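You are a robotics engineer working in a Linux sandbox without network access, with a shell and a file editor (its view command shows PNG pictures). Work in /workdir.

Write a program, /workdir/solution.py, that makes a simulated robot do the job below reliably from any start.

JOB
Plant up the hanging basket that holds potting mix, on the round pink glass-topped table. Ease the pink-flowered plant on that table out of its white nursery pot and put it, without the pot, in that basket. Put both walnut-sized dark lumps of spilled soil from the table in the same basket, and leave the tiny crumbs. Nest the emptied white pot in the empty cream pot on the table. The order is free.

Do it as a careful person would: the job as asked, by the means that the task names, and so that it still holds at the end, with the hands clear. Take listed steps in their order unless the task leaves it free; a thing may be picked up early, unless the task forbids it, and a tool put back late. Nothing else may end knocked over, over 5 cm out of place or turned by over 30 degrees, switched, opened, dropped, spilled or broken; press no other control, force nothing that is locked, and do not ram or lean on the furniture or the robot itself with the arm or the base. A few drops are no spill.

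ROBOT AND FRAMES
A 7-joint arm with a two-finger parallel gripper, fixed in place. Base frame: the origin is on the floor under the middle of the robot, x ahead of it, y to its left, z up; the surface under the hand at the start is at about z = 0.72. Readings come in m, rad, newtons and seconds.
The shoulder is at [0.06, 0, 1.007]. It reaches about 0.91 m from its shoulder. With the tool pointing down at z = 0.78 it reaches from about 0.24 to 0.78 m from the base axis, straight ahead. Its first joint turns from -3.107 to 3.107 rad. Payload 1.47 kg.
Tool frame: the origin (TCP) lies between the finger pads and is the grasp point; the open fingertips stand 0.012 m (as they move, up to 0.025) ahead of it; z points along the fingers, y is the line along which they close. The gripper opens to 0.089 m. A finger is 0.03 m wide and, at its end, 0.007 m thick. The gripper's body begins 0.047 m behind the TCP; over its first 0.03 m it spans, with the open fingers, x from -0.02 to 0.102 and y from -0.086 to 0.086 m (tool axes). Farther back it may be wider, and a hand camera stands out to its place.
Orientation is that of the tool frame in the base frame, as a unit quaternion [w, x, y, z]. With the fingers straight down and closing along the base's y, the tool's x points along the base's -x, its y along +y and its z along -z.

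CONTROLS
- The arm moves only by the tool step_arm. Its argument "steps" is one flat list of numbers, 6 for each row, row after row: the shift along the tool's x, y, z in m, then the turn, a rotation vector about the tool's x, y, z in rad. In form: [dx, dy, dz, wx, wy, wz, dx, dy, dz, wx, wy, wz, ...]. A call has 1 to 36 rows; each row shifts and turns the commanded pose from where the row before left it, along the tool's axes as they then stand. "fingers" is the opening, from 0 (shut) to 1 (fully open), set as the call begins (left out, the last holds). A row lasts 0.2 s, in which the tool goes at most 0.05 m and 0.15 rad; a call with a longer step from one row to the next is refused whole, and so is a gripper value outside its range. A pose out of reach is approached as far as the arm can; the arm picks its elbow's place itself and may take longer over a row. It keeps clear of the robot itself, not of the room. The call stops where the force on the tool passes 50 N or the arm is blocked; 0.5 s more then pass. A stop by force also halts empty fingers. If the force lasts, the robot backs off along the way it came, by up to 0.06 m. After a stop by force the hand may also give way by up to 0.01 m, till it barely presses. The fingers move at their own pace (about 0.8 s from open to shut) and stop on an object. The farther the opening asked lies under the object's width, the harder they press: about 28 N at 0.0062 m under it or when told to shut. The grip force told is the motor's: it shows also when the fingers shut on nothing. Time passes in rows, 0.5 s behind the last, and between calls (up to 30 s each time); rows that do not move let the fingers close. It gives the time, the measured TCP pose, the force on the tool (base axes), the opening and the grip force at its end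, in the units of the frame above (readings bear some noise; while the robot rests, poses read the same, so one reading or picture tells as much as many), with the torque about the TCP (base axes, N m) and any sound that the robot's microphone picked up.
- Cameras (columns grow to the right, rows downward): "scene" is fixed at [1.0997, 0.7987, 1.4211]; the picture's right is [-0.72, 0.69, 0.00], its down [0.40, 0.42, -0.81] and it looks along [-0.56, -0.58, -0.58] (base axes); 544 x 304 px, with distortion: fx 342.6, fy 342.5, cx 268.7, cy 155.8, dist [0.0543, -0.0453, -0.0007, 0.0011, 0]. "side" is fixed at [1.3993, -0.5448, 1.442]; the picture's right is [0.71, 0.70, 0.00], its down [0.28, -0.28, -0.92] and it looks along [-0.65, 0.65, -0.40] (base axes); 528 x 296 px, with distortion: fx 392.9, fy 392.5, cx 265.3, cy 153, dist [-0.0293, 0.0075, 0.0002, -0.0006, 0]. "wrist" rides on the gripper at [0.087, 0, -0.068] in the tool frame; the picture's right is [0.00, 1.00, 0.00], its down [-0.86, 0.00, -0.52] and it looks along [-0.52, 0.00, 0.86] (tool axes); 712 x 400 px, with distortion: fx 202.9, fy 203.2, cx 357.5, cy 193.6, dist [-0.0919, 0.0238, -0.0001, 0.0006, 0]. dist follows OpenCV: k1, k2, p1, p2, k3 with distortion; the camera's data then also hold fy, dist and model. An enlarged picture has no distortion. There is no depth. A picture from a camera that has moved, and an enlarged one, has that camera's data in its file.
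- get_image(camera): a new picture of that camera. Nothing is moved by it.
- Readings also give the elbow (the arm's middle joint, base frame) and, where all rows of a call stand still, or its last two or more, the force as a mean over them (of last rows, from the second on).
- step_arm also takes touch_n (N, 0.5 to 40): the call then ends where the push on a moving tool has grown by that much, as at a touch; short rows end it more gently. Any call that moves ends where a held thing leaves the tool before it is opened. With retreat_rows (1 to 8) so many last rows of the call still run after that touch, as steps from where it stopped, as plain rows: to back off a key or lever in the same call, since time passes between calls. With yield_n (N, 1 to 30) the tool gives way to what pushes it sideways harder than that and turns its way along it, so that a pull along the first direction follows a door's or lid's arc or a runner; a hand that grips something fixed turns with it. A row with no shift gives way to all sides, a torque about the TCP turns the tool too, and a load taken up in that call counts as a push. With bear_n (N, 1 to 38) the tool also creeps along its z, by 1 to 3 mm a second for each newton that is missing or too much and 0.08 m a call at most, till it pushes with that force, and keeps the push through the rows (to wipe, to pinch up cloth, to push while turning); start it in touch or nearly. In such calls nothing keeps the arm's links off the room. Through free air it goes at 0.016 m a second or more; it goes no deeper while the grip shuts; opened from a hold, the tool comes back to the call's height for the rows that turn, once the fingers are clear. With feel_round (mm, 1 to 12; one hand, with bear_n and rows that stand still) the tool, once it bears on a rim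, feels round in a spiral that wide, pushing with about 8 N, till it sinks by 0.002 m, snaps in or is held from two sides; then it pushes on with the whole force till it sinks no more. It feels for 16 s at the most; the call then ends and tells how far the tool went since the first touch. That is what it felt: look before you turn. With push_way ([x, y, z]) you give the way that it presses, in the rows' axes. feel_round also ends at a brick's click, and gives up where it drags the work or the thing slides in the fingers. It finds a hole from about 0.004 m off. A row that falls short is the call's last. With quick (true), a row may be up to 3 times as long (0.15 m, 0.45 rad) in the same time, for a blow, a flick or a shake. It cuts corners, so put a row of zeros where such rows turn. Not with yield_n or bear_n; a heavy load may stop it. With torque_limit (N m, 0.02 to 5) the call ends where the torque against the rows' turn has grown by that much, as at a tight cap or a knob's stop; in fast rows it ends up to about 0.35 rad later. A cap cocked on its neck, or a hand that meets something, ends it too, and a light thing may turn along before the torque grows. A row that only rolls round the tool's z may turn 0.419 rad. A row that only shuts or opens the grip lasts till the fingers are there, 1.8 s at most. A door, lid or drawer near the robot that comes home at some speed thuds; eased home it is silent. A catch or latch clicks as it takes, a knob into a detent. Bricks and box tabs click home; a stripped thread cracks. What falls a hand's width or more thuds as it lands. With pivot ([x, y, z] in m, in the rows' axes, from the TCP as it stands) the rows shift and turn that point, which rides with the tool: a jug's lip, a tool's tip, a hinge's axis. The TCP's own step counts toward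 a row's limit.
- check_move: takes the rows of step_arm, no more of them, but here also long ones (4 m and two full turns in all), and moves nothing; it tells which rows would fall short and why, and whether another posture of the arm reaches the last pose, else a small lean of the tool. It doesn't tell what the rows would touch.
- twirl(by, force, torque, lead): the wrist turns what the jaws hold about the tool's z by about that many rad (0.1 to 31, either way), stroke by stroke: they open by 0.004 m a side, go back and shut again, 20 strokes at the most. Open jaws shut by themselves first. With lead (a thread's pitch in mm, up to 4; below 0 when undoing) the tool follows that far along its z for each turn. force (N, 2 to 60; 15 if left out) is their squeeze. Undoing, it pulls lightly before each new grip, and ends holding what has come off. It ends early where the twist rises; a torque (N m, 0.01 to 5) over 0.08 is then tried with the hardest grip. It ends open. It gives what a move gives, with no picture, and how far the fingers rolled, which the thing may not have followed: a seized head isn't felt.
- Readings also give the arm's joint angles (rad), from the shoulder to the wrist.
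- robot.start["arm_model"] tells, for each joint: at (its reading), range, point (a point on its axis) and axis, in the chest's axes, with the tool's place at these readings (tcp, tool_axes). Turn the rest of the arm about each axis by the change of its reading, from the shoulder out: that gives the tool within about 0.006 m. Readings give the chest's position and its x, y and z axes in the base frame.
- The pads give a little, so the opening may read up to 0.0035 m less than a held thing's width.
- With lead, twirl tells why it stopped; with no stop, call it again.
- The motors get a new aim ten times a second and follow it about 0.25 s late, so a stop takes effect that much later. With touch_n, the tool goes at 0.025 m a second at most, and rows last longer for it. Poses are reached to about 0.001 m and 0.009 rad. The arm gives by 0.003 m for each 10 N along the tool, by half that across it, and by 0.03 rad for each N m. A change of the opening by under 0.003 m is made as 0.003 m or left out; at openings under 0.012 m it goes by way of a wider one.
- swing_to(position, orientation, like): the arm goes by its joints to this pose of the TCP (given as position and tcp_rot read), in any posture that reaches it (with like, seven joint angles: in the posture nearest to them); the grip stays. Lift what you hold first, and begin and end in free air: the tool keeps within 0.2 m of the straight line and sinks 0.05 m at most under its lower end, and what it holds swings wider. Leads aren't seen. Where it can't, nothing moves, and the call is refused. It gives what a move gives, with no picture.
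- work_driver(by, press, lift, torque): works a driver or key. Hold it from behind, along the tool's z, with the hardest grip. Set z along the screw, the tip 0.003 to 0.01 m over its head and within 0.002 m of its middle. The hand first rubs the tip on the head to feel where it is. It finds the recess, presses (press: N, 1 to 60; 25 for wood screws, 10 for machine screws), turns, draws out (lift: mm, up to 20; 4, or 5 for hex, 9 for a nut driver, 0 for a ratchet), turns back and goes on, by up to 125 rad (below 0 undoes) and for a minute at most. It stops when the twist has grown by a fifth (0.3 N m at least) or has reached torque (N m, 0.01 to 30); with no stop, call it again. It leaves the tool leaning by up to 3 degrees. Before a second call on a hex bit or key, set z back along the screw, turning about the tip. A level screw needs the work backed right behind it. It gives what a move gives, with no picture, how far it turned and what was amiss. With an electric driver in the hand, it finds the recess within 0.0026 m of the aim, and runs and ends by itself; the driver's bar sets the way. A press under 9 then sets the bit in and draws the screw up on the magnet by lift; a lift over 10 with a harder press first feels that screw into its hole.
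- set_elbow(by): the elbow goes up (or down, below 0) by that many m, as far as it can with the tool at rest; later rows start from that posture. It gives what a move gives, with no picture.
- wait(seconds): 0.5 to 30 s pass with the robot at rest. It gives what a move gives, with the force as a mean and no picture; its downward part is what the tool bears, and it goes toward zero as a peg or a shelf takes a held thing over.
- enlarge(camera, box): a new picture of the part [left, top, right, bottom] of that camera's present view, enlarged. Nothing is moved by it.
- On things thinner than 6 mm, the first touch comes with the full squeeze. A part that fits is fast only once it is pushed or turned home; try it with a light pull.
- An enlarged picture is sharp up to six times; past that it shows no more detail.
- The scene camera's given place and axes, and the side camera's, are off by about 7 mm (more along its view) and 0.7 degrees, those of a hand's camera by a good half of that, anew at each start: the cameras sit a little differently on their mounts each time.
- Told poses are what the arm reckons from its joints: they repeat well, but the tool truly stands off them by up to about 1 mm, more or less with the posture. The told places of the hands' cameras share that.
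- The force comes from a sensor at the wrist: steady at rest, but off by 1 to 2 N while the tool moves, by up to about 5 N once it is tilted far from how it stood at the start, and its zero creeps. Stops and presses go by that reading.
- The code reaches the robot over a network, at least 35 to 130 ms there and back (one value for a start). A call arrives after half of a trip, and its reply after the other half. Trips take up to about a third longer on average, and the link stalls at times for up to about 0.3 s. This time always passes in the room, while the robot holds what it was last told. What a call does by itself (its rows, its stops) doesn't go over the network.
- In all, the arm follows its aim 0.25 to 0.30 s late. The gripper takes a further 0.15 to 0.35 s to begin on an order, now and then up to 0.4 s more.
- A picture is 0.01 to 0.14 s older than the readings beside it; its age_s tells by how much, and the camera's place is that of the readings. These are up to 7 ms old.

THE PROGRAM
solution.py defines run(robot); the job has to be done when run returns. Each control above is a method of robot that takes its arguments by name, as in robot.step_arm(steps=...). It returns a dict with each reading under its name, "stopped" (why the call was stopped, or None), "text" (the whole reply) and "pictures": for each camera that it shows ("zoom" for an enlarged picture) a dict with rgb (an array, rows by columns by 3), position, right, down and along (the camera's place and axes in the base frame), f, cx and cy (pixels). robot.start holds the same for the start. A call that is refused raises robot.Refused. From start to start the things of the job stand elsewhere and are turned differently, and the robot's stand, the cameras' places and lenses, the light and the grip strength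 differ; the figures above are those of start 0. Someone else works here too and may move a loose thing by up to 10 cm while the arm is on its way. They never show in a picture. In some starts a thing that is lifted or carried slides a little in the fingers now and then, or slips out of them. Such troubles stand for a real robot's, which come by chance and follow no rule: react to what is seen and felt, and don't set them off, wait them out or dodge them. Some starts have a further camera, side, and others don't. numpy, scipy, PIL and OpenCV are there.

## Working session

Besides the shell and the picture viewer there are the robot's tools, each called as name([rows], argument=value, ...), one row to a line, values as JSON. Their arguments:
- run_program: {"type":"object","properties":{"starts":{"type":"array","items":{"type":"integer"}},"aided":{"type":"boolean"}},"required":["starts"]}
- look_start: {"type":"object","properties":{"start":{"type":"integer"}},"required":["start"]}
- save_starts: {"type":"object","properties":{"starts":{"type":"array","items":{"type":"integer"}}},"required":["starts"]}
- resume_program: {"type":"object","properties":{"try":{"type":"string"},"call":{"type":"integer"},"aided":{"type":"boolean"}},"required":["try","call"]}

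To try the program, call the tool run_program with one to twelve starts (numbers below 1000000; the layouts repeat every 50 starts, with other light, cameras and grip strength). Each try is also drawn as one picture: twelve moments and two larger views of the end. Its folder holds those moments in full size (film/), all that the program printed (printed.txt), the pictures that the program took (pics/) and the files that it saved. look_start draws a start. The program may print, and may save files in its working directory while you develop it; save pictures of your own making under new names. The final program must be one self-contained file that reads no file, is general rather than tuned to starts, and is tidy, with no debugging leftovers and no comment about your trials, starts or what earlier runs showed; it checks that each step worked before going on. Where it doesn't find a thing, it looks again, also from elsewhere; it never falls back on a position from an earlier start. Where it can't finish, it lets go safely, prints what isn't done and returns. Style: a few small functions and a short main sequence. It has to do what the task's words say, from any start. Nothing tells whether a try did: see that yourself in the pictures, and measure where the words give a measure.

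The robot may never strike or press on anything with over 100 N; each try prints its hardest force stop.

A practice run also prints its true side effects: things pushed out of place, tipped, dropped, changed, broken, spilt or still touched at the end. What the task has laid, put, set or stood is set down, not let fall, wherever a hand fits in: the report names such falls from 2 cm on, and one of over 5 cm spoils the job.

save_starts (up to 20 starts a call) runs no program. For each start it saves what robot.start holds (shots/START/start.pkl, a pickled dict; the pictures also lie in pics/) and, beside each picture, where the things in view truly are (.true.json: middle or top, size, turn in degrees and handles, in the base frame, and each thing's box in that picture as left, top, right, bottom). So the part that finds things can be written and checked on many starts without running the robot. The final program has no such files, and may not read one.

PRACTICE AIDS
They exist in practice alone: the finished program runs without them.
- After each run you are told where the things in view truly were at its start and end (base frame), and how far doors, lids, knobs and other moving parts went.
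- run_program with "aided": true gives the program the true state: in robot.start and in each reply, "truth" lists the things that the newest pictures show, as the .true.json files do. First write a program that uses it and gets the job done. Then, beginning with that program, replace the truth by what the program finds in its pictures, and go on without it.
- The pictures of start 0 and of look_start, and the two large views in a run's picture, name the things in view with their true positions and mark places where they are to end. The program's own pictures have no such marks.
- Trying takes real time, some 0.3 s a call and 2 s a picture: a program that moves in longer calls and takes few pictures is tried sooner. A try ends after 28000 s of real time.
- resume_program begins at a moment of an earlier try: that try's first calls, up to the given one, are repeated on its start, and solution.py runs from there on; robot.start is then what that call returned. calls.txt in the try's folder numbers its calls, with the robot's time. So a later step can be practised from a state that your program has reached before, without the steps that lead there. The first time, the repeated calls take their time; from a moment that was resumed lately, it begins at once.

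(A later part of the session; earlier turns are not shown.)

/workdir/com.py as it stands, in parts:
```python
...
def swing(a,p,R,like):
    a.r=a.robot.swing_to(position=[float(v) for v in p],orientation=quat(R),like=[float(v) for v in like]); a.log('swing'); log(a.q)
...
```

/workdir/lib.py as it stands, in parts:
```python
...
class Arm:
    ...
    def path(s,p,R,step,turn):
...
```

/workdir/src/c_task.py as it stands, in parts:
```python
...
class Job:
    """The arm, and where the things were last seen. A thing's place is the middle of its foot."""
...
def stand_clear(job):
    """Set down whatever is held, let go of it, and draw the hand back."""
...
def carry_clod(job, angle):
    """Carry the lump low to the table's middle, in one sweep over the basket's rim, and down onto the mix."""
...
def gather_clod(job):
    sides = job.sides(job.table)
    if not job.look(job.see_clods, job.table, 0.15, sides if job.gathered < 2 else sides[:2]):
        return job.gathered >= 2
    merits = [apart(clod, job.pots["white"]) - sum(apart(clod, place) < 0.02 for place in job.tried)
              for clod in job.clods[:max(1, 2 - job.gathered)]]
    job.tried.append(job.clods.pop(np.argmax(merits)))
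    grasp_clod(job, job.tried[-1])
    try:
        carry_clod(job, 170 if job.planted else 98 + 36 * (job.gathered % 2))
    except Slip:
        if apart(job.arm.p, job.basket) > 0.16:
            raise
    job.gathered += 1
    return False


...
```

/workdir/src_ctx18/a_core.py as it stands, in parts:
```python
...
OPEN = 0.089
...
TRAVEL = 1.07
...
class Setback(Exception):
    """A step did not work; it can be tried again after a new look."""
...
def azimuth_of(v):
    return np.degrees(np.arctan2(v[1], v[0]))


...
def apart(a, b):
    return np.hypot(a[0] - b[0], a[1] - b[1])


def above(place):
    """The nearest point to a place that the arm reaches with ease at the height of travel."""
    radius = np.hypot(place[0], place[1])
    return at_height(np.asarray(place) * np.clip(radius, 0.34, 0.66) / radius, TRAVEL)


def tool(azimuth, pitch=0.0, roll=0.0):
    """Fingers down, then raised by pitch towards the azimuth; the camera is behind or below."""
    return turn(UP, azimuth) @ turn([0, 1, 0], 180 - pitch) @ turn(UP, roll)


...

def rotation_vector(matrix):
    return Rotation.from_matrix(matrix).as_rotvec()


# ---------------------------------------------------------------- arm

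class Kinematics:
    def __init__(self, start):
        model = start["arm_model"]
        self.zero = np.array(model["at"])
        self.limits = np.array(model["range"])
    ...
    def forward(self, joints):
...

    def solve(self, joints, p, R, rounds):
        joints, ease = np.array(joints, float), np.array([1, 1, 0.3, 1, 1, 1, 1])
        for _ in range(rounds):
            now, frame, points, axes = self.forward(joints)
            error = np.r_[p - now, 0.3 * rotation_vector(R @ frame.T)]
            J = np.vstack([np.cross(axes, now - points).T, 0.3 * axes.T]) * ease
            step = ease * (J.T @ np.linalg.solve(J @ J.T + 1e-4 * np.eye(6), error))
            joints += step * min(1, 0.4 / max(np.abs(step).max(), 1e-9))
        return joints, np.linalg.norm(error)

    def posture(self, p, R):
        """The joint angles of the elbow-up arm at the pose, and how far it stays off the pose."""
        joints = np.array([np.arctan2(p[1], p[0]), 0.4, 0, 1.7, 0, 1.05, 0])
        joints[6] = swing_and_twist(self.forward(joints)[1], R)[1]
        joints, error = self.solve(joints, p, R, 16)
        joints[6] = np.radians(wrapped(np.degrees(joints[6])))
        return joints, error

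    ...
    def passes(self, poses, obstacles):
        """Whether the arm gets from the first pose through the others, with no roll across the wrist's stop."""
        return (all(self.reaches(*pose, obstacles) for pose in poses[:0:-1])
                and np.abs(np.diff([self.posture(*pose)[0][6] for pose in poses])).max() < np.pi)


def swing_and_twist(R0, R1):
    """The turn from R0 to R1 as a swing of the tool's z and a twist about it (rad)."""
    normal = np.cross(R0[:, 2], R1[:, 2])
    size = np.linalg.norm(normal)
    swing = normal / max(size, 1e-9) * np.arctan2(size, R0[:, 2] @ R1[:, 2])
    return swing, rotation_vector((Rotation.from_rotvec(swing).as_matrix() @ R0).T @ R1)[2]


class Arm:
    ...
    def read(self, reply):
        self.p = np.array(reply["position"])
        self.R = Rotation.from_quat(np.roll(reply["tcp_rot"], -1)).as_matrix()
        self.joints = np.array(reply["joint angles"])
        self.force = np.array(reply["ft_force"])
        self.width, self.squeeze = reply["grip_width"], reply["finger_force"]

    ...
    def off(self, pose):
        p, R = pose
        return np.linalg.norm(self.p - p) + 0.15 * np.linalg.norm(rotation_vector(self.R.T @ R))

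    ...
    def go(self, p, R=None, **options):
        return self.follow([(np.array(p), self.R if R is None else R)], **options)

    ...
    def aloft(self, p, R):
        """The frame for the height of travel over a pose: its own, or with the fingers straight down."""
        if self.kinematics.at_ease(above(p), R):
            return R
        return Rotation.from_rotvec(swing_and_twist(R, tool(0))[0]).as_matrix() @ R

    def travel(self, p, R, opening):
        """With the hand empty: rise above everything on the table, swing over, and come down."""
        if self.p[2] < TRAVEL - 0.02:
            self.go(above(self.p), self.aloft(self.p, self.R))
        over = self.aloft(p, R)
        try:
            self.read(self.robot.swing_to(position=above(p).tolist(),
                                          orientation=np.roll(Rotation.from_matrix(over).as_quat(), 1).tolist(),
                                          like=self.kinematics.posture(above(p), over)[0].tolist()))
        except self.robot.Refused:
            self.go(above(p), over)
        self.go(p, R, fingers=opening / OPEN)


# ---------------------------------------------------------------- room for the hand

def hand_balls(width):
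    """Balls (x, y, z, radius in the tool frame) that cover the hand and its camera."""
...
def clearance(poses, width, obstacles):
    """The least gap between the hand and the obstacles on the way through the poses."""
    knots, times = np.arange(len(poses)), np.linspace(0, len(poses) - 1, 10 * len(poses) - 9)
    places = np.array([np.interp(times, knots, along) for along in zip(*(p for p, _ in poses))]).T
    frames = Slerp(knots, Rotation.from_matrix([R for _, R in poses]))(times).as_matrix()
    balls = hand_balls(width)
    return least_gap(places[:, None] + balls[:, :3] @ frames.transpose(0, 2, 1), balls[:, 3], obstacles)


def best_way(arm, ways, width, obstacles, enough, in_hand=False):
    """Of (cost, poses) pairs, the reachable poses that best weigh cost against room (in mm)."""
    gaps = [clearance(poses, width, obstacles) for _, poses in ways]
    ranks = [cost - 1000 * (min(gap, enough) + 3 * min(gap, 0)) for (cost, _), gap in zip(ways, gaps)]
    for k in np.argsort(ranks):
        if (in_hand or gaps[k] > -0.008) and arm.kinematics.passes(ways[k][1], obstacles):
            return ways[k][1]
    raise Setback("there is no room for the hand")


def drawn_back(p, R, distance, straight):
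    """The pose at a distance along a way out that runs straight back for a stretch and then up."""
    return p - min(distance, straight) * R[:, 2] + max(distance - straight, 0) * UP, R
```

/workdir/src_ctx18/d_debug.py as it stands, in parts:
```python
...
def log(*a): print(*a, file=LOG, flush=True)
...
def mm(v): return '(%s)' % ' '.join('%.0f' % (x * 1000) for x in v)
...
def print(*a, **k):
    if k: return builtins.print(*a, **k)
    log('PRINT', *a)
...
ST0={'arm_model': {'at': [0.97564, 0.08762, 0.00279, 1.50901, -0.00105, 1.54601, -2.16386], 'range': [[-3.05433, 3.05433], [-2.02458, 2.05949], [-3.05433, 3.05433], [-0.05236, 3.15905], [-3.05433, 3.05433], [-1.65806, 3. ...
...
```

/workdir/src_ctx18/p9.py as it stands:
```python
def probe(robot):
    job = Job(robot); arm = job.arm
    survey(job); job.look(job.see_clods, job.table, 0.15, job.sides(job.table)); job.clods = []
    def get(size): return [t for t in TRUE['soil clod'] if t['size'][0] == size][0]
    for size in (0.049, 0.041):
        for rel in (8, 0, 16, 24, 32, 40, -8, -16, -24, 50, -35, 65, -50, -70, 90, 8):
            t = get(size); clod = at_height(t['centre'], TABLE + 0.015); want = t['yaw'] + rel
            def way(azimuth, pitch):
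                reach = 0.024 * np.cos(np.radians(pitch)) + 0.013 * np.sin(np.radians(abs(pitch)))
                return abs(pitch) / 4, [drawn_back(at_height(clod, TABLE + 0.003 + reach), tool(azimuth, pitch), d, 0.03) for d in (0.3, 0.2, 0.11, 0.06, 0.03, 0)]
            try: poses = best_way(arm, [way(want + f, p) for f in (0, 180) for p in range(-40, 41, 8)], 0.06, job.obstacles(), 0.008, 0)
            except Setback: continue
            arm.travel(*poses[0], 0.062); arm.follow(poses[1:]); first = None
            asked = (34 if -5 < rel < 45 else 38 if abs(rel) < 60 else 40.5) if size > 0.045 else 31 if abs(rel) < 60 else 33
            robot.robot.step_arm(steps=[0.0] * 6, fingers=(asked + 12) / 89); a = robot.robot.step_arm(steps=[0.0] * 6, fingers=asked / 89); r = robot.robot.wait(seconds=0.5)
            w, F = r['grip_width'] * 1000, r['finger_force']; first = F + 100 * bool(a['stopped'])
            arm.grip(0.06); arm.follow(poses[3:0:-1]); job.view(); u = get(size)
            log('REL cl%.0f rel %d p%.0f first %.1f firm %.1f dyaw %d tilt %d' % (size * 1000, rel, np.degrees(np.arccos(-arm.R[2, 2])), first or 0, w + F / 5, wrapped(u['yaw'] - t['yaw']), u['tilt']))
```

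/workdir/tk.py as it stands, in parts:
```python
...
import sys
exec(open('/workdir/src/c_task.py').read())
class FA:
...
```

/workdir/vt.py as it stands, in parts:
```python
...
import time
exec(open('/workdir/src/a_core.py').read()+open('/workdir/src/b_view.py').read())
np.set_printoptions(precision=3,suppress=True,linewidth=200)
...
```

```bash
cd /workdir; for s in 135 136; do echo == $s; grep -h "^J\|^PRINT\|^PHASE\|^EXC" runs/144_start$s/log.txt | tail -n +16 | cut -c1-150; done
```

```text
== 135
J (438 455 1070) z [ 0.  0. -1.] [ 0.8  0.4  0.   1.2 -0.   1.5 -1.4] travel<look<gather_clod
J (439 455 1070) z [ 0.  0. -1.] [ 0.8  0.4  0.   1.2 -0.   1.5 -1.4] follow<go<travel
J (598 206 1070) z [ 0. -0. -1.] [ 0.4  0.4 -0.   1.3  0.   1.5  1.5] travel<look<gather_clod
J (597 205 1070) z [ 0. -0. -1.] [ 0.4  0.4 -0.   1.3  0.   1.5  1.5] follow<go<travel
PHASE grasp_clod
J (562 159 1070) z [ 0. -0. -1.] [ 0.4  0.2 -0.1  1.5  0.   1.4  1.9] travel<measure_clod<grasp_clod
J (563 159 1070) z [ 0. -0. -1.] [ 0.4  0.2 -0.1  1.5  0.   1.4  1.9] follow<go<travel
J (558 71 1070) z [ 0.  0. -1.] [ 0.2  0.1 -0.1  1.6  0.   1.4  0.8] travel<grasp_clod<g
J (558 71 1070) z [-0. -0. -1.] [ 0.2  0.1 -0.1  1.6  0.   1.4  0.8] follow<go<travel
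J (558 71 806) z [-0. -0. -1.] [ 0.1  0.3  0.   2.1 -0.   0.7  0.8] follow<grasp_clod<g
J (558 71 746) z [ 0.  0. -1.] [ 0.1  0.5  0.   2.1 -0.   0.5  0.8] follow<grasp_clod<g
PHASE carry_clod
J (538 134 795) z [ 0.  0. -1.] [ 0.2  0.3  0.   2.1 -0.   0.7  0.9] follow<carry_clod<g
J (556 513 880) z [ 0.1  0.1 -1. ] [ 0.7  0.9  0.2  1.1 -0.2  1.1  1.1] follow<carry_clod<g
J (555 512 813) z [ 0.1  0.1 -1. ] [ 0.7  0.9  0.2  1.1 -0.2  0.9  1.2] follow<go<lower
J (556 512 811) z [ 0.1  0.1 -1. ] [ 0.7  0.9  0.2  1.1 -0.2  0.9  1.2] follow<go<lower
J (555 512 920) z [ 0.1  0.1 -1. ] [ 0.7  0.8  0.2  1.  -0.2  1.2  1.1] follow<go<carry_clod
J (485 448 1070) z [ 0.1  0.1 -1. ] [ 0.7  0.4  0.2  1.3 -0.1  1.3  1.1] follow<go<travel
J (596 207 1070) z [ 0. -0. -1.] [ 0.4  0.4 -0.   1.3  0.   1.5  1.5] travel<look<gather_clod
J (599 204 1070) z [ 0. -0. -1.] [ 0.4  0.4 -0.   1.3  0.   1.5  1.5] follow<go<travel
J (438 455 1070) z [ 0. -0. -1.] [ 0.8  0.4  0.1  1.2 -0.   1.5 -1.4] travel<look<gather_clod
J (438 454 1070) z [-0.  0. -1.] [ 0.8  0.4  0.1  1.2 -0.   1.5 -1.4] follow<go<travel
PHASE grasp_clod
J (476 170 1070) z [ 0.  0. -1.] [ 0.4 -0.1 -0.   1.9 -0.   1.4  1.8] travel<measure_clod<grasp_clod
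J (474 170 1070) z [ 0.  0. -1.] [ 0.4 -0.1 -0.   1.9 -0.   1.4  1.8] follow<go<travel
J (384 29 1070) z [ 0.  0. -1.] [ 0.1 -0.5  0.   2.2  0.   1.4  2.2] travel<grasp_clod<g
J (384 29 1070) z [-0. -0. -1.] [ 0.1 -0.5  0.   2.2  0.   1.4  2.2] follow<go<travel
J (432 106 796) z [ 0.3  0.5 -0.8] [ 1.   0.  -0.9  2.7  1.7  0.5  0.7] follow<grasp_clod<g
J (452 138 749) z [ 0.3  0.5 -0.8] [ 1.1  0.4 -0.9  2.6  1.9  0.8  0.6] follow<grasp_clod<g
PHASE carry_clod
J (537 133 794) z [ 0. -0. -1.] [ 1.2  0.6 -1.   2.1  0.7  0.8  1.1] follow<carry_clod<g
J (555 456 884) z [ 0.  0. -1.] [ 1.1  0.9 -0.6  1.1  0.5  1.3  0.3] follow<carry_clod<g
J (555 456 843) z [ 0. -0. -1.] [ 1.1  0.9 -0.6  1.1  0.5  1.2  0.3] follow<go<lower
J (555 456 839) z [ 0. -0. -1.] [ 1.1  0.9 -0.6  1.1  0.5  1.2  0.3] follow<go<lower
J (556 454 920) z [ 0. -0. -1.] [ 1.   0.9 -0.6  1.   0.4  1.4  0.3] follow<go<carry_clod
J (511 416 1069) z [ 0.  0. -1.] [ 1.1  0.6 -0.6  1.   0.4  1.6  0.3] follow<go<travel
J (598 204 1070) z [ 0.  0. -1.] [ 0.4  0.4 -0.   1.3  0.   1.5  1.5] travel<look<gather_clod
J (597 206 1069) z [-0. -0. -1.] [ 0.4  0.4 -0.   1.3  0.   1.5  1.5] follow<go<travel
J (439 455 1070) z [-0.  0. -1.] [ 0.8  0.4  0.1  1.2 -0.   1.5 -1.4] travel<look<gather_clod
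J (438 454 1070) z [-0.  0. -1.] [ 0.8  0.4  0.1  1.2 -0.   1.5 -1.4] follow<go<travel
== 136
J (451 389 1070) z [-0. -0. -1.] [ 0.7  0.3  0.1  1.4 -0.   1.5 -1.4] travel<look<gather_clod
J (451 389 1070) z [-0. -0. -1.] [ 0.7  0.3  0.1  1.4 -0.   1.5 -1.4] follow<go<travel
J (582 124 1069) z [ 0.  0. -1.] [ 0.3  0.2 -0.   1.5  0.   1.4  1.5] travel<look<gather_clod
J (582 124 1070) z [-0. -0. -1.] [ 0.3  0.2 -0.   1.5  0.   1.5  1.5] follow<go<travel
PHASE grasp_clod
J (538 228 1070) z [-0. -0. -1.] [ 0.4  0.2  0.   1.5 -0.   1.4  1.9] travel<measure_clod<grasp_clod
J (537 229 1070) z [-0. -0. -1.] [ 0.4  0.2  0.1  1.5 -0.   1.4  1.9] follow<go<travel
J (581 186 1070) z [-0.  0. -1.] [ 0.4  0.3 -0.1  1.4  0.   1.5  2.6] travel<grasp_clod<g
J (581 188 1070) z [ 0.  0. -1.] [ 0.4  0.3 -0.1  1.4  0.   1.5  2.6] follow<go<travel
J (556 155 808) z [-0.2 -0.2 -1. ] [ 0.4  0.5 -0.   1.8 -0.1  1.1  2.7] follow<grasp_clod<g
J (546 144 750) z [-0.2 -0.2 -1. ] [ 0.4  0.6 -0.   1.8 -0.1  0.9  2.7] follow<grasp_clod<g
PHASE carry_clod
J (568 161 795) z [ 0. -0. -1.] [ 0.3  0.4  0.   2.  -0.   0.7  2.6] follow<carry_clod<g
J (559 449 883) z [-0.  0. -1.] [ 0.5  0.8  0.4  1.1 -0.3  1.2  1.4] follow<carry_clod<g
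J (559 448 832) z [-0.  0. -1.] [ 0.5  0.9  0.3  1.2 -0.3  1.1  1.4] follow<go<lower
J (558 449 827) z [-0.  0. -1.] [ 0.5  0.9  0.3  1.2 -0.3  1.1  1.4] follow<go<lower
J (558 450 920) z [ 0. -0. -1.] [ 0.6  0.8  0.3  1.  -0.2  1.3  1.4] follow<go<carry_clod
J (513 414 1070) z [ 0. -0. -1.] [ 0.5  0.6  0.3  1.  -0.2  1.6  1.4] follow<go<travel
J (582 122 1070) z [ 0.  0. -1.] [0.2 0.2 0.  1.5 0.  1.4 1.5] travel<look<gather_clod
J (582 126 1070) z [-0. -0. -1.] [ 0.2  0.2  0.   1.5 -0.   1.4  1.5] follow<go<travel
J (451 390 1070) z [ 0. -0. -1.] [ 0.7  0.3  0.1  1.4 -0.   1.5 -1.4] travel<look<gather_clod
J (452 388 1069) z [-0.  0. -1.] [ 0.7  0.3  0.1  1.4 -0.   1.5 -1.4] follow<go<travel
PHASE grasp_clod
J (405 75 1070) z [ 0.  0. -1.] [ 0.2 -0.4  0.   2.2  0.   1.4  1.8] travel<measure_clod<grasp_clod
J (405 75 1070) z [ 0.  0. -1.] [ 0.2 -0.4  0.   2.2  0.   1.4  1.8] follow<go<travel
J (351 -22 1069) z [-0.  0. -1.] [-0.1 -0.6  0.   2.3  0.   1.5  2.1] travel<grasp_clod<g
J (351 -21 1070) z [ 0.  0. -1.] [-0.1 -0.6  0.   2.3  0.   1.5  2.1] follow<go<travel
J (385 24 805) z [ 0.2  0.3 -0.9] [ 0.4 -0.2 -0.4  2.9  0.8  0.3  1.4] follow<grasp_clod<g
J (398 45 750) z [ 0.2  0.3 -0.9] [ 0.6  0.1 -0.5  2.7  1.5  0.3  0.9] follow<grasp_clod<g
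PHASE carry_clod
J (569 161 795) z [ 0.  0. -1.] [ 0.9  0.6 -0.7  2.   0.5  0.8  2.2] follow<carry_clod<g
J (555 393 881) z [-0. -0. -1.] [ 0.9  0.7 -0.3  1.4  0.2  1.1  0.6] follow<carry_clod<g
J (555 393 853) z [ 0. -0. -1.] [ 0.9  0.7 -0.3  1.4  0.2  1.1  0.6] follow<go<lower
J (555 392 845) z [ 0. -0. -1.] [ 0.9  0.7 -0.3  1.4  0.2  1.   0.6] follow<go<lower
J (555 391 919) z [-0.  0. -1.] [ 0.9  0.6 -0.3  1.3  0.2  1.2  0.6] follow<go<carry_clod
J (538 381 1070) z [-0.  0. -1.] [ 0.8  0.6 -0.3  1.   0.2  1.6  0.6] follow<go<travel
J (582 124 1070) z [ 0. -0. -1.] [ 0.2  0.2 -0.   1.5  0.   1.4  1.5] travel<look<gather_clod
J (582 123 1070) z [-0.  0. -1.] [ 0.2  0.2 -0.   1.5  0.   1.5  1.5] follow<go<travel
J (450 388 1070) z [ 0.  0. -1.] [ 0.7  0.3  0.1  1.4 -0.   1.5 -1.4] travel<look<gather_clod
J (452 389 1070) z [ 0.  0. -1.] [ 0.7  0.3  0.1  1.4 -0.   1.5 -1.4] follow<go<travel
```

```bash
cd /workdir && cat > src/p24.py <<'E'
def show(arm, tag):
    log('J', tag, mm(arm.p), 'z', np.round(arm.R[:, 2], 1), np.round(arm.joints, 2), 'elbow', mm(np.array(SPY.last['elbow'])))
def probe(robot):
    arm = Arm(robot); show(arm, 'start')
    way = arm.way([(above(arm.p), arm.aloft(arm.p, arm.R))], 0.04, 0.13)
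    rows = [np.r_[Ra.T @ (pb - pa), rotation_vector(Ra.T @ Rb)] for (pa, Ra), (pb, Rb) in zip(way, way[1:])]
    log('J', robot.check_move(steps=np.ravel(rows).tolist())['text'][:600])
    r = robot.step_arm(steps=np.ravel(rows).tolist()); arm.read(r); log('J', r['text'][:500]); show(arm, 'rise')
    r = robot.set_elbow(by=0.3); arm.read(r); log('J', r['text'][:300]); show(arm, 'elbow')
    try: arm.go(above(arm.p))
    except Setback as e: log('J', e)
    show(arm, 'rise2')
E
./b.sh a_core.py b_view.py c_task.py d_debug.py p24.py
```

```text
(no output)
```

resume_program(try="143_start136", call=87, aided=false)

```text
start 136: the program ran to its end; ended at 169 s after 4 calls; force stops 0; side effects: none; picture: runs/145_start136/film.png
truly, at the start (base frame, m): planted hanging basket middle [0.643, 0.415, 0.798], turned -35.0 degrees; soil clod middle [0.404, 0.049, 0.736], turned -166.0 degrees; soil clod middle [0.546, 0.142, 0.732], turned -136.0 degrees; pink calibrachoa nursery pot middle [0.378, 0.193, 0.781], turned -165.0 degrees; spare nursery pot middle [0.672, 0.092, 0.781], turned -45.0 degrees; plant label middle [0.382, 0.409, 0.89], turned 51.0 degrees; pink calibrachoa shoots middle [0.376, 0.256, 0.901], turned to 0.2 degrees (shut 0.0, open -50.0); plant food jar lid middle [0.36, 0.428, 0.88], turned -39.0 degrees; pink calibrachoa shoots middle [0.307, 0.202, 0.874], turned to 0.2 degrees (shut 0.0, open -50.0); pink calibrachoa shoots middle [0.438, 0.189, 0.904], turned to 0.1 degrees (shut 0.0, open -50.0); pink calibrachoa shoots middle [0.383, 0.132, 0.896], turned to 0.1 degrees (shut 0.0, open -50.0); plant food jar middle [0.36, 0.428, 0.803], turned -39.0 degrees
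truly, at the end (base frame, m): pink calibrachoa plant middle [0.378, 0.193, 0.776], turned -45.0 degrees; planted hanging basket middle [0.643, 0.415, 0.798], turned -35.0 degrees; soil clod middle [0.569, 0.417, 0.814], turned -21.0 degrees; soil clod middle [0.554, 0.439, 0.8], turned 146.0 degrees; pink calibrachoa nursery pot middle [0.378, 0.193, 0.781], turned -165.0 degrees; spare nursery pot middle [0.672, 0.092, 0.781], turned -45.0 degrees; plant label middle [0.382, 0.409, 0.89], turned 51.0 degrees; plant food jar lid middle [0.36, 0.428, 0.88], turned -39.0 degrees; pink calibrachoa shoots middle [0.376, 0.256, 0.901], turned to 0.2 degrees (shut 0.0, open -50.0); pink calibrachoa shoots middle [0.438, 0.19, 0.904], turned to 0.1 degrees (shut 0.0, open -50.0); plant food jar middle [0.36, 0.428, 0.803], turned -39.0 degrees; pink calibrachoa shoots middle [0.384, 0.132, 0.896], turned to -0.3 degrees (shut 0.0, open -50.0); pink calibrachoa shoots middle [0.307, 0.202, 0.874], turned to 0.2 degrees (shut 0.0, open -50.0)
truly, parts that move: pink calibrachoa shoots turns from 0 (shut) to -50 (open) degrees: 0.2 at the start, 0.2 to 0.2 on the way, 0.2 at the end; pink calibrachoa shoots turns from 0 (shut) to -50 (open) degrees: 0.2 at the start, 0.2 to 0.2 on the way, 0.2 at the end; pink calibrachoa shoots turns from 0 (shut) to -50 (open) degrees: 0.1 at the start, 0.1 to 0.1 on the way, 0.1 at the end; pink calibrachoa shoots turns from 0 (shut) to -50 (open) degrees: 0.1 at the start, -0.3 to 0.1 on the way, -0.3 at the end
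```

```bash
cd /workdir; grep -h -A3 "^J\|^EXC" runs/145_start136/log.txt | cut -c1-650
```

```text
J start (556 392 921) z [ 0.  0. -1.] [ 3.06 -1.24 -1.55  1.26 -1.26  1.69  1.22] elbow (340 30 1103)
1 check_move would fall short=row 1, 2, 3, 4 (row 1: joint 1 at its end (1 is at the shoul
J would fall short: row 1, 2, 3, 4 (row 1: joint 1 at its end (1 is at the shoulder); short by 0.037 m and 0.0 rad; another posture of the arm reaches the last pose)
2 (556 391 920) F0,-0,0 w47.7/0 j 3.1 -1.5 1.2  out of reach, approached as far as the arm can=row 1 (row 1: joint 1 at its end (1 is at the shoulder); sho
J time_s: 167.5
position: [0.5563, 0.3911, 0.9197]
tcp_rot: [-0.002, 1.0, -0.003, 0.001]
ft_force: [0.2, -0.4, 0.1]
--
J rise (556 391 920) z [ 0.  0. -1.] [ 3.06 -1.24 -1.55  1.27 -1.26  1.68  1.22] elbow (340 30 1103)
3 (556 391 920) F0,-0,-0 w47.7/0 j 3.1 -1.6 1.2  out of reach, approached as far as the arm can=row 1
J time_s: 168.4
position: [0.5563, 0.3911, 0.9199]
tcp_rot: [-0.001, 1.0, -0.003, 0.001]
ft_force: [0.1, -0.3, -0.3]
--
J elbow (556 391 920) z [ 0.  0. -1.] [ 3.06 -1.2  -1.6   1.27 -1.21  1.65  1.2 ] elbow (337 30 1112)
4 (555 388 941) F0,0,-0 w47.7/0 j 3.1 -1.6 1.2  out of reach, approached as far as the arm can=row 1 (row 1: joint 1 at its end (1 is at the shoulder); sho
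J the arm fell short
J rise2 (555 388 941) z [ 0.  0. -1.] [ 3.06 -1.14 -1.63  1.25 -1.14  1.65  1.18] elbow (330 31 1128)
```

```bash
cd /workdir; cat > src/p25.py <<'E'
def show(arm, tag):
    log('J', tag, mm(arm.p), 'z', np.round(arm.R[:, 2], 1), np.round(arm.joints, 2))
def job_at(robot):
    job = Job.__new__(Job); job.robot = robot; job.arm = Arm(robot); job.arm.aim = job.arm.width
    job.table, job.basket, job.mounting = np.array([0.5435, 0.27, 0.72]), np.array([0.643, 0.415, 0.72]), np.zeros(3)
    job.ahead = azimuth_of(job.basket - job.table); job.lane = azimuth_of(job.basket) + 28
    job.pots = dict(white=np.array([0.378, 0.193, 0.72]), cream=np.array([0.672, 0.092, 0.72])); job.clods = []; job.cream_home = job.fallen = None; job.jar = np.array([0.36, 0.428, 0.72]); job.gathered = 1; job.planted = False
    job.plant = (job.pots['white'], np.eye(3)); job.tried = []
    return job
def probe(robot):
    job = job_at(robot); arm = job.arm; show(arm, 'start'); log('J nominal', np.round(arm.kinematics.posture(arm.p, arm.R)[0], 2))
    fo = Arm.follow
    def fo2(a, poses, *x, **k):
        if sys._getframe(1).f_code.co_name != 'carry_clod': return fo(a, poses, *x, **k)
        for pose in poses:
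            fo(a, [pose], *x, **k); show(a, 'carry')
    Arm.follow = fo2
    carry_clod(job, 134)
E
./b.sh a_core.py b_view.py c_task.py d_debug.py p25.py
cat > tu.py <<'E'
import sys; sys.path.insert(0,'.')
import numpy as np, re
src=open('src/a_core.py').read(); exec(src)
exec([l for l in open('src/d_debug.py') if l.startswith('ST0')][0])
K=Kinematics(ST0); np.set_printoptions(precision=2,suppress=True)
q=np.array([3.06,-1.24,-1.55,1.26,-1.26,1.69,1.22]); p,R,*_=K.forward(q); print(p)
for tgt in (above(p), np.array([0.4,0.28,1.07]), np.array([0.582,0.124,1.07])):
    n,_=K.posture(tgt,R); print('to',tgt,n)
    for s in np.linspace(0,1,9):
        a,F,pts,_=K.forward(q+s*(n-q)); print('  ',a,F[:,2])
E
python3 tu.py
```

```text
[0.56 0.39 0.92]
to [0.54 0.38 1.07] [ 0.66  0.54  0.    1.01 -0.    1.6   0.68]
   [0.56 0.39 0.92] [-0.  0. -1.]
   [0.61 0.29 1.1 ] [ 0.14  0.2  -0.97]
   [0.58 0.21 1.26] [ 0.33  0.29 -0.9 ]
   [0.51 0.18 1.37] [ 0.48  0.29 -0.82]
   [0.45 0.22 1.41] [ 0.57  0.23 -0.79]
   [0.42 0.29 1.39] [ 0.57  0.14 -0.81]
   [0.44 0.35 1.31] [ 0.48  0.04 -0.88]
   [0.49 0.38 1.2 ] [ 0.28 -0.03 -0.96]
   [0.54 0.38 1.07] [-0.  0. -1.]
to [0.4  0.28 1.07] [ 0.68 -0.13  0.01  1.89  0.    1.39  0.71]
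   [0.56 0.39 0.92] [-0.  0. -1.]
   [0.58 0.32 1.05] [ 0.06  0.21 -0.98]
   [0.56 0.25 1.17] [ 0.18  0.33 -0.93]
   [0.51 0.21 1.25] [ 0.29  0.36 -0.89]
   [0.45 0.21 1.29] [ 0.36  0.33 -0.87]
   [0.41 0.23 1.29] [ 0.38  0.25 -0.89]
   [0.39 0.26 1.24] [ 0.33  0.15 -0.93]
   [0.39 0.28 1.16] [ 0.2   0.05 -0.98]
   [0.4  0.28 1.07] [-0.  0. -1.]
to [0.58 0.12 1.07] [ 0.23  0.21  0.    1.49 -0.    1.45  0.25]
   [0.56 0.39 0.92] [-0.  0. -1.]
   [0.61 0.28 1.08] [ 0.12  0.2  -0.97]
   [0.6  0.18 1.21] [ 0.29  0.28 -0.91]
   [0.54 0.12 1.31] [ 0.44  0.26 -0.86]
   [0.5  0.12 1.35] [ 0.52  0.17 -0.84]
   [0.48 0.15 1.34] [ 0.51  0.06 -0.86]
   [0.51 0.17 1.27] [ 0.41 -0.05 -0.91]
   [0.55 0.16 1.18] [ 0.23 -0.08 -0.97]
   [0.58 0.12 1.07] [-0.  0. -1.]
```

resume_program(try="143_start136", call=79, aided=false)

```text
start 136: the program ran to its end; ended at 170 s after 14 calls; force stops 0; side effects: none; picture: runs/146_start136/film.png
truly, at the start (base frame, m): planted hanging basket middle [0.643, 0.415, 0.798], turned -35.0 degrees; soil clod middle [0.404, 0.049, 0.736], turned -166.0 degrees; soil clod middle [0.546, 0.142, 0.732], turned -136.0 degrees; pink calibrachoa nursery pot middle [0.378, 0.193, 0.781], turned -165.0 degrees; spare nursery pot middle [0.672, 0.092, 0.781], turned -45.0 degrees; plant label middle [0.382, 0.409, 0.89], turned 51.0 degrees; pink calibrachoa shoots middle [0.376, 0.256, 0.901], turned to 0.2 degrees (shut 0.0, open -50.0); plant food jar lid middle [0.36, 0.428, 0.88], turned -39.0 degrees; pink calibrachoa shoots middle [0.307, 0.202, 0.874], turned to 0.2 degrees (shut 0.0, open -50.0); pink calibrachoa shoots middle [0.438, 0.189, 0.904], turned to 0.1 degrees (shut 0.0, open -50.0); pink calibrachoa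 shoots middle [0.383, 0.132, 0.896], turned to 0.1 degrees (shut 0.0, open -50.0); plant food jar middle [0.36, 0.428, 0.803], turned -39.0 degrees
truly, at the end (base frame, m): pink calibrachoa plant middle [0.378, 0.193, 0.776], turned -45.0 degrees; planted hanging basket middle [0.643, 0.415, 0.798], turned -35.0 degrees; soil clod middle [0.568, 0.408, 0.82], turned -37.0 degrees; soil clod middle [0.555, 0.437, 0.8], turned 151.0 degrees; pink calibrachoa nursery pot middle [0.378, 0.193, 0.781], turned -165.0 degrees; spare nursery pot middle [0.672, 0.092, 0.781], turned -45.0 degrees; plant label middle [0.382, 0.409, 0.89], turned 51.0 degrees; plant food jar lid middle [0.36, 0.428, 0.88], turned -39.0 degrees; pink calibrachoa shoots middle [0.376, 0.256, 0.901], turned to 0.2 degrees (shut 0.0, open -50.0); pink calibrachoa shoots middle [0.438, 0.19, 0.904], turned to 0.1 degrees (shut 0.0, open -50.0); plant food jar middle [0.36, 0.428, 0.803], turned -39.0 degrees; pink calibrachoa shoots middle [0.384, 0.132, 0.896], turned to -0.4 degrees (shut 0.0, open -50.0); pink calibrachoa shoots middle [0.307, 0.202, 0.874], turned to 0.2 degrees (shut 0.0, open -50.0)
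truly, parts that move: pink calibrachoa shoots turns from 0 (shut) to -50 (open) degrees: 0.2 at the start, 0.2 to 0.2 on the way, 0.2 at the end; pink calibrachoa shoots turns from 0 (shut) to -50 (open) degrees: 0.2 at the start, 0.2 to 0.2 on the way, 0.2 at the end; pink calibrachoa shoots turns from 0 (shut) to -50 (open) degrees: 0.1 at the start, 0.1 to 0.1 on the way, 0.1 at the end; pink calibrachoa shoots turns from 0 (shut) to -50 (open) degrees: 0.1 at the start, -0.4 to 0.1 on the way, -0.4 at the end
```

```bash
cd /workdir; grep -h "^J\|^EXC\|Setback" runs/146_start136/log.txt | cut -c1-200
```

```text
J start (396 42 750) z [ 0.4  0.5 -0.8] [ 1.54 -0.86 -1.72  2.85  1.03 -0.22  0.8 ]
J nominal [-0.1   0.1   0.01  2.76  1.77  0.59  0.43]
J carry (396 42 756) z [ 0.4  0.5 -0.8] [ 1.52 -0.83 -1.69  2.85  1.05 -0.2   0.81]
J carry (387 30 775) z [ 0.4  0.5 -0.8] [ 1.33 -0.63 -1.52  2.89  1.08  0.01  0.85]
J carry (387 30 779) z [ 0.4  0.5 -0.8] [ 1.3  -0.61 -1.48  2.9   1.08  0.04  0.87]
J carry (546 59 796) z [ 0.  0. -1.] [ 2.62 -0.41 -2.48  2.15 -0.39  0.69  1.82]
J carry (556 143 925) z [ 0. -0. -1.] [ 2.67 -0.27 -2.33  1.92 -0.23  1.04  1.87]
J carry (565 225 925) z [ 0.  0. -1.] [ 2.79 -0.46 -2.23  1.75 -0.4   1.12  2.11]
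J carry (553 391 919) z [-0. -0. -1.] [ 3.06 -1.21 -1.6   1.27 -1.21  1.66  1.2 ]
J carry (554 391 880) z [-0.  0. -1.] [ 3.04 -1.25 -1.63  1.34 -1.24  1.58  1.22]
```

```bash
cd /workdir && cat > tw.py <<'E'
import numpy as np
exec(open('src/a_core.py').read())
exec([l for l in open('src/d_debug.py') if l.startswith('ST0')][0])
K=Kinematics(ST0); np.set_printoptions(precision=2,suppress=True)
def sim(q,poses,ease,damp=1e-4):
    arm=Arm.__new__(Arm); arm.kinematics=K; arm.joints=q.copy(); arm.p,arm.R=K.forward(q)[:2]; q=q.copy(); low=9
    for p,R in arm.way(poses,0.005,0.02)[1:]:
        for _ in range(2):
            now,frame,points,axes=K.forward(q); e=np.r_[p-now,0.3*rotation_vector(R@frame.T)]
            J=np.vstack([np.cross(axes,now-points).T,0.3*axes.T])*ease
            q+=ease*(J.T@np.linalg.solve(J@J.T+damp*np.eye(6),e))
    return q
for name,qq in (('143_136',[1.54,-0.86,-1.72,2.85,1.03,-0.22,0.8]),('144_135',[1.1,0.4,-0.9,2.6,1.9,0.8,0.6]),('144_136',[0.6,0.1,-0.5,2.7,1.5,0.3,0.9])):
    p,R,*_=K.forward(np.array(qq)); az=azimuth_of(-R[:,0]); print(name,np.array(qq),'pitch %.0f az %.0f'%(np.degrees(np.arccos(-R[2,2])),az), 'nominal',K.posture(p,R)[0])
    for straight in (0.03,0.11,0.2):
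        poses=[drawn_back(p,R,d,straight) for d in (0.2,0.11,0.06,0.03,0)]; top=(above(poses[0][0]),tool(az))
        print('  ',straight,top[0],sim(K.posture(*top)[0],poses,np.ones(7)),'j6',np.array([K.posture(*x)[0][5] for x in poses]),'j5',np.array([K.posture(*x)[0][4] for x in poses]),'j2',np.array([K.posture(*x)[0][1] for x in poses]))
E
python3 tw.py
```

```text
143_136 [ 1.54 -0.86 -1.72  2.85  1.03 -0.22  0.8 ] pitch 39 az 54 nominal [-0.1   0.11  0.01  2.77  1.76  0.59  0.43]
   0.03 [0.38 0.03 1.07] [ 1.53 -0.84 -1.74  2.87  0.91 -0.21  0.91] j6 [0.89 0.66 0.6  0.6  0.59] j5 [0.83 1.16 1.44 1.6  1.76] j2 [-0.69 -0.4  -0.17 -0.03  0.11]
   0.11 [ 0.35 -0.01  1.07] [ 1.53 -0.85 -1.73  2.87  0.94 -0.21  0.88] j6 [1.01 0.75 0.63 0.6  0.59] j5 [0.79 1.09 1.41 1.6  1.76] j2 [-0.71 -0.39 -0.17 -0.03  0.11]
   0.2 [ 0.33 -0.06  1.07] [ 1.77 -0.38 -1.88  2.74  1.72  0.26  0.33] j6 [1.11 0.75 0.63 0.6  0.59] j5 [0.74 1.09 1.41 1.6  1.76] j2 [-0.65 -0.39 -0.17 -0.03  0.11]
144_135 [ 1.1  0.4 -0.9  2.6  1.9  0.8  0.6] pitch 39 az 62 nominal [0.14 0.26 0.05 2.57 1.85 0.51 0.49]
   0.03 [0.43 0.11 1.07] [ 0.89  0.33 -0.69  2.59  1.88  0.71  0.56] j6 [0.69 0.54 0.52 0.52 0.51] j5 [0.94 1.34 1.59 1.73 1.85] j2 [-0.44 -0.17  0.02  0.14  0.26]
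   0.11 [0.4  0.07 1.07] [ 1.03  0.37 -0.83  2.6   1.89  0.76  0.59] j6 [0.77 0.61 0.54 0.52 0.51] j5 [0.93 1.31 1.58 1.73 1.85] j2 [-0.5  -0.19  0.02  0.14  0.26]
   0.2 [0.38 0.02 1.07] [ 0.98  0.35 -0.78  2.59  1.89  0.74  0.58] j6 [0.88 0.61 0.54 0.52 0.51] j5 [0.89 1.31 1.58 1.73 1.85] j2 [-0.51 -0.19  0.02  0.14  0.26]
144_136 [ 0.6  0.1 -0.5  2.7  1.5  0.3  0.9] pitch 24 az 53 nominal [0.08 0.09 0.02 2.7  1.47 0.25 0.91]
   0.03 [0.41 0.02 1.07] [ 0.69  0.11 -0.59  2.7   1.51  0.31  0.9 ] j6 [0.81 0.5  0.34 0.29 0.25] j5 [0.43 0.65 0.95 1.22 1.47] j2 [-0.6  -0.39 -0.2  -0.06  0.09]
   0.11 [ 0.39 -0.01  1.07] [ 0.74  0.11 -0.64  2.7   1.51  0.32  0.9 ] j6 [0.86 0.54 0.35 0.29 0.25] j5 [0.44 0.66 0.96 1.22 1.47] j2 [-0.67 -0.45 -0.21 -0.06  0.09]
   0.2 [ 0.36 -0.03  1.07] [ 0.68  0.11 -0.58  2.7   1.5   0.31  0.9 ] j6 [0.92 0.54 0.35 0.29 0.25] j5 [0.44 0.66 0.96 1.22 1.47] j2 [-0.74 -0.45 -0.21 -0.06  0.09]
```

```bash
cd /workdir; cat te.py; python3 - <<'E'
import re
s=open('/workdir/src/a_core.py').read()
s=s.replace('''def rotation_vector(matrix):
    return Rotation.from_matrix(matrix).as_rotvec()
''','''def rotation_vector(matrix):
    return Rotation.from_matrix(matrix).as_rotvec()


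def filled_in(poses):
    """The places and frames on the way through the poses."""
    knots, times = np.arange(len(poses)), np.linspace(0, len(poses) - 1, 10 * len(poses) - 9)
    places = np.array([np.interp(times, knots, along) for along in zip(*(p for p, _ in poses))]).T
    return places, Slerp(knots, Rotation.from_matrix([R for _, R in poses]))(times).as_matrix()
''')
s=s.replace('''    knots, times = np.arange(len(poses)), np.linspace(0, len(poses) - 1, 10 * len(poses) - 9)
    places = np.array([np.interp(times, knots, along) for along in zip(*(p for p, _ in poses))]).T
    frames = Slerp(knots, Rotation.from_matrix([R for _, R in poses]))(times).as_matrix()
    balls = hand_balls(width)
''','''    (places, frames), balls = filled_in(poses), hand_balls(width)
''')
s=s.replace('''    def solve(self, joints, p, R, rounds):
        joints, ease = np.array(joints, float), np.array([1, 1, 0.3, 1, 1, 1, 1])
''','''    def solve(self, joints, p, R, rounds, swivel=0.3):
        joints, ease = np.array(joints, float), np.array([1, 1, swivel, 1, 1, 1, 1])
''')
s=s.replace('''                and np.abs(np.diff([self.posture(*pose)[0][6] for pose in poses])).max() < np.pi)
''','''                and np.abs(np.diff([self.posture(*pose)[0][6] for pose in poses])).max() < np.pi)

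    def swivel(self, joints, poses):
        """How far the upper arm turns about itself on the way through the poses, each joint moving least."""
        most = 0
        for p, R in zip(*filled_in(poses)):
            joints, _ = self.solve(joints, p, R, 2, swivel=1)
            most = max(most, abs(joints[2]))
        return most
''')
open('/workdir/src/a_core.py','w').write(s)
E
```

```text
from tk import *
def p_floor(p,job):
    h=p[2]-0.028-TABLE
    if apart(p,job.basket)<0.165 or h<0.01: return 0
    tot=0
    for a in range(0,360,15):
        u=heading(a)[:2]; o=(p-job.table)[:2]; d=-o@u+np.sqrt(max((o@u)**2-o@o+0.306**2,0)); blocked=False
        for c,r in ((job.basket,0.135),(job.pots['white'],0.055),(job.pots['cream'],0.055)):
            v=(c-p)[:2]; blocked|=v@u>0 and abs(u[0]*v[1]-u[1]*v[0])<r
        tot+=0 if blocked else np.exp(-max(d,0)/(0.9*h))
    return tot/24
class EA(FA):
    def follow(s,P,step=0.04,sweep=0.13,**k):
        if s.on:
            s.joints=s.q; s.rows+=Arm.way(s,P,step,sweep)[1:]
        FA.follow(s,P)
    def lower(s,z,f): s.on=False
def one(n):
    L=layout(n); job=make(n); job.arm=EA(job.arm.kinematics); job.jar=tr(truth(n),'plant food jar'); job.jar=at_height(job.jar[0],TABLE) if job.jar else job.spot(0.235,84); job.planted=False
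    cl=[t for t in truth(n) if t['name']=='soil clod']; cl.sort(key=lambda t:-apart(t['centre'],L['P'])); out=[]
    job.hulls=lambda *a:0
    class Ev:
        def __init__(s,*a): pass
        def share(s,*a): return 1
    G=grasp_clod.__globals__; G['Evidence']=Ev; G['close_on_clod']=lambda *a:True
    for k,t in enumerate(cl):
        job.clods=[np.array(c['centre']) for c in cl[k+1:]]; job.arm.on=False; job.arm.rows=[]
        G['measure_clod']=lambda j,c:(np.array(t['centre']),(0.038,0.045),t['yaw']+(18 if t['size'][0]>0.045 else 10))
        try:
            grasp_clod(job,None); job.arm.on=True; carry_clod(job,98+36*k)
        except Setback as e: out.append((np.nan,0,0,0)); continue
        ps=[p_floor(p,job) for p,_ in job.arm.rows]
        out.append((sum(ps),sum(x>0.01 for x in ps),len(ps),1000*clearance(job.arm.rows[:-2],0.04,job.obstacles())))
    return out
if __name__=='__main__':
    from multiprocessing import Pool
    R=Pool(2).map(one,range(0,50,int(sys.argv[1]) if len(sys.argv)>1 else 1))
    A=np.array([x for r in R for x in r]); print(' '.join('%.1f/%d'%(x[0],x[3]) for x in A))
    print('mean exposure %.2f high rows %.1f rows %.1f gap min %.0f, <5: %d'%(*np.nanmean(A,0)[:3],A[:,3].min(),(A[:,3]<5).sum()))
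```

```bash
cd /workdir && python3 - <<'E'
s=open('/workdir/src/a_core.py').read()
old=s[s.index('    for k in np.argsort(ranks):\n'):s.index('def drawn_back')]
new='''    best, least = None, np.inf
    for k in np.argsort(ranks):
        poses = ways[k][1]
        if ranks[k] < least and (in_hand or gaps[k] > -0.008) and arm.kinematics.passes(poses, obstacles):
            joints = arm.joints if arm.off(poses[0]) < 0.02 else arm.kinematics.posture(*poses[0])[0]
            rank = ranks[k] + 20 * np.clip(arm.kinematics.swivel(joints, poses) - 0.8, 0, 1)
            if rank < least:
                best, least = poses, rank
    if best is None:
        raise Setback("there is no room for the hand")
    return best


'''
s=s.replace(old,new)
s=s.replace('''"""Of (cost, poses) pairs, the reachable poses that best weigh cost against room (in mm)."""''','''"""Of (cost, poses) pairs, the reachable poses that best weigh cost and a winding arm against room (in mm)."""''')
old=s[s.index('    def travel(self'):s.index('# ---------------------------------------------------------------- room for the hand')]
new='''    def swing(self, p, R, joints):
        orientation = np.roll(Rotation.from_matrix(R).as_quat(), 1)
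        self.read(self.robot.swing_to(position=p.tolist(), orientation=orientation.tolist(), like=joints.tolist()))

    def wound(self):
        """Whether the arm has turned about its shoulder, so that its first joint may meet its stop."""
        return abs(self.joints[0] - np.arctan2(self.p[1], self.p[0])) > 1.8

    def unwind(self):
        """Lead the joints back to the elbow-up posture; the hand goes through a high arc."""
        start = self.joints
        goal = self.kinematics.posture(above(0.7 * self.p), tool(azimuth_of(self.p)))[0]
        for joints in np.linspace(start, goal, 6)[1:]:
            self.swing(*self.kinematics.forward(joints)[:2], joints)

    def travel(self, p, R, opening):
        """With the hand empty: rise above everything on the table, swing over, and come down."""
        try:
            if self.p[2] < TRAVEL - 0.02:
                self.go(above(self.p), self.aloft(self.p, self.R))
        finally:
            if self.wound():
                self.unwind()
        over = self.aloft(p, R)
        try:
            self.swing(above(p), over, self.kinematics.posture(above(p), over)[0])
        except self.robot.Refused:
            self.go(above(p), over)
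        self.go(p, R, fingers=opening / OPEN)


'''
s=s.replace(old,new)
open('/workdir/src/a_core.py','w').write(s)
s=open('/workdir/src/c_task.py').read()
s=s.replace('''    except Slip:
        if apart(job.arm.p, job.basket) > 0.16:
            raise
    job.gathered += 1
''','''    except Setback:
        if apart(job.arm.p, job.basket) > 0.16:
            raise
        stand_clear(job)
    job.gathered += 1
''')
open('/workdir/src/c_task.py','w').write(s)
E
cat tk.py | head -60; nproc
```

```text
from vt import *
import sys
exec(open('/workdir/src/c_task.py').read())
class FA:
    squeeze=20; width=0.085; aim=0.078; force=np.zeros(3)
    def __init__(s,K): s.kinematics=K; s.rec=[]; s.q=None; s.p=None; s.R=None
    def to(s,p,R,fresh=False):
        K=s.kinematics
        if fresh or s.q is None: s.q,e=K.posture(p,R)
        else:
            for t in np.linspace(0,1,5)[1:]:
                Rm=Slerp([0,1],Rotation.from_matrix([s.R,R]))(t).as_matrix(); s.q,e=K.solve(s.q,s.p+t*(p-s.p),Rm,8)
        s.p,s.R=np.array(p),R; f=sys._getframe(2); f=f.f_back if f.f_code.co_name in('go','lower') else f
        s.rec.append((f.f_code.co_name,e,s.q.copy()))
    def travel(s,p,R,w): s.to(above(p),Arm.aloft(s,p,R),True); s.to(p,R)
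    def follow(s,P,**k):
        for p,R in P: s.to(p,R)
    def go(s,p,R=None,**k): s.follow([(p,s.R if R is None else R)])
    def lower(s,z,f): s.go(at_height(s.p,z)); return False
    def grip(s,w): pass
    def holds(s): return True
    def rest(s,*a): pass
    def load(s): s.n=getattr(s,'n',9)-3; return s.n
def make(n):
    L=layout(n); job=Job.__new__(Job); job.arm=FA(Kinematics(pickle.load(open('shots/%d/start.pkl'%n,'rb'))))
    job.table,job.basket=L['T'],L['B']; job.ahead=azimuth_of(L['B']-L['T']); job.lane=azimuth_of(L['B'])+28; job.pots=dict(white=L['P'],cream=L['C']); job.plant=(L['P'],np.eye(3)); job.clods=[]
    job.view=lambda:None; job.see_pot=lambda *a:True; job.find=lambda *a:True; return job
def report(job,tag):
    out={}
    for n,e,q in job.arm.rec: out.setdefault(n,[]).append(np.r_[e,q])
    print(tag,*['%s e%.0f j4 %.2f|'%(n[:9],np.max(v,0)[0]*1e3,np.min(v,0)[4]) for n,v in out.items()])
def dry(n):
    job=make(n); unpot(job); job.plant=(job.spot(0.25,183)+0.03*UP,leaning(job.ahead+8,LYING)); job.branch=35
    globals()['Evidence']=lambda *a:None; globals()['find_lying']=lambda *a:(job.plant[0],0,1); job.hulls=lambda *a:0
    grasp_ball(job); carry_plant(job); bed_in(job); leave_plant(job); report(job,n)
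if __name__=='__main__':
    seen=set()
    sl=slew_to_reach
    def slew_to_reach(*a): r=sl(*a); print(r,end=' '); return r
    for n in range(50):
        k=tuple(np.round(layout(n)['T'][:2],2))
        if k not in seen: seen.add(k); print(np.array(k),end=' '); dry(n)
2
```

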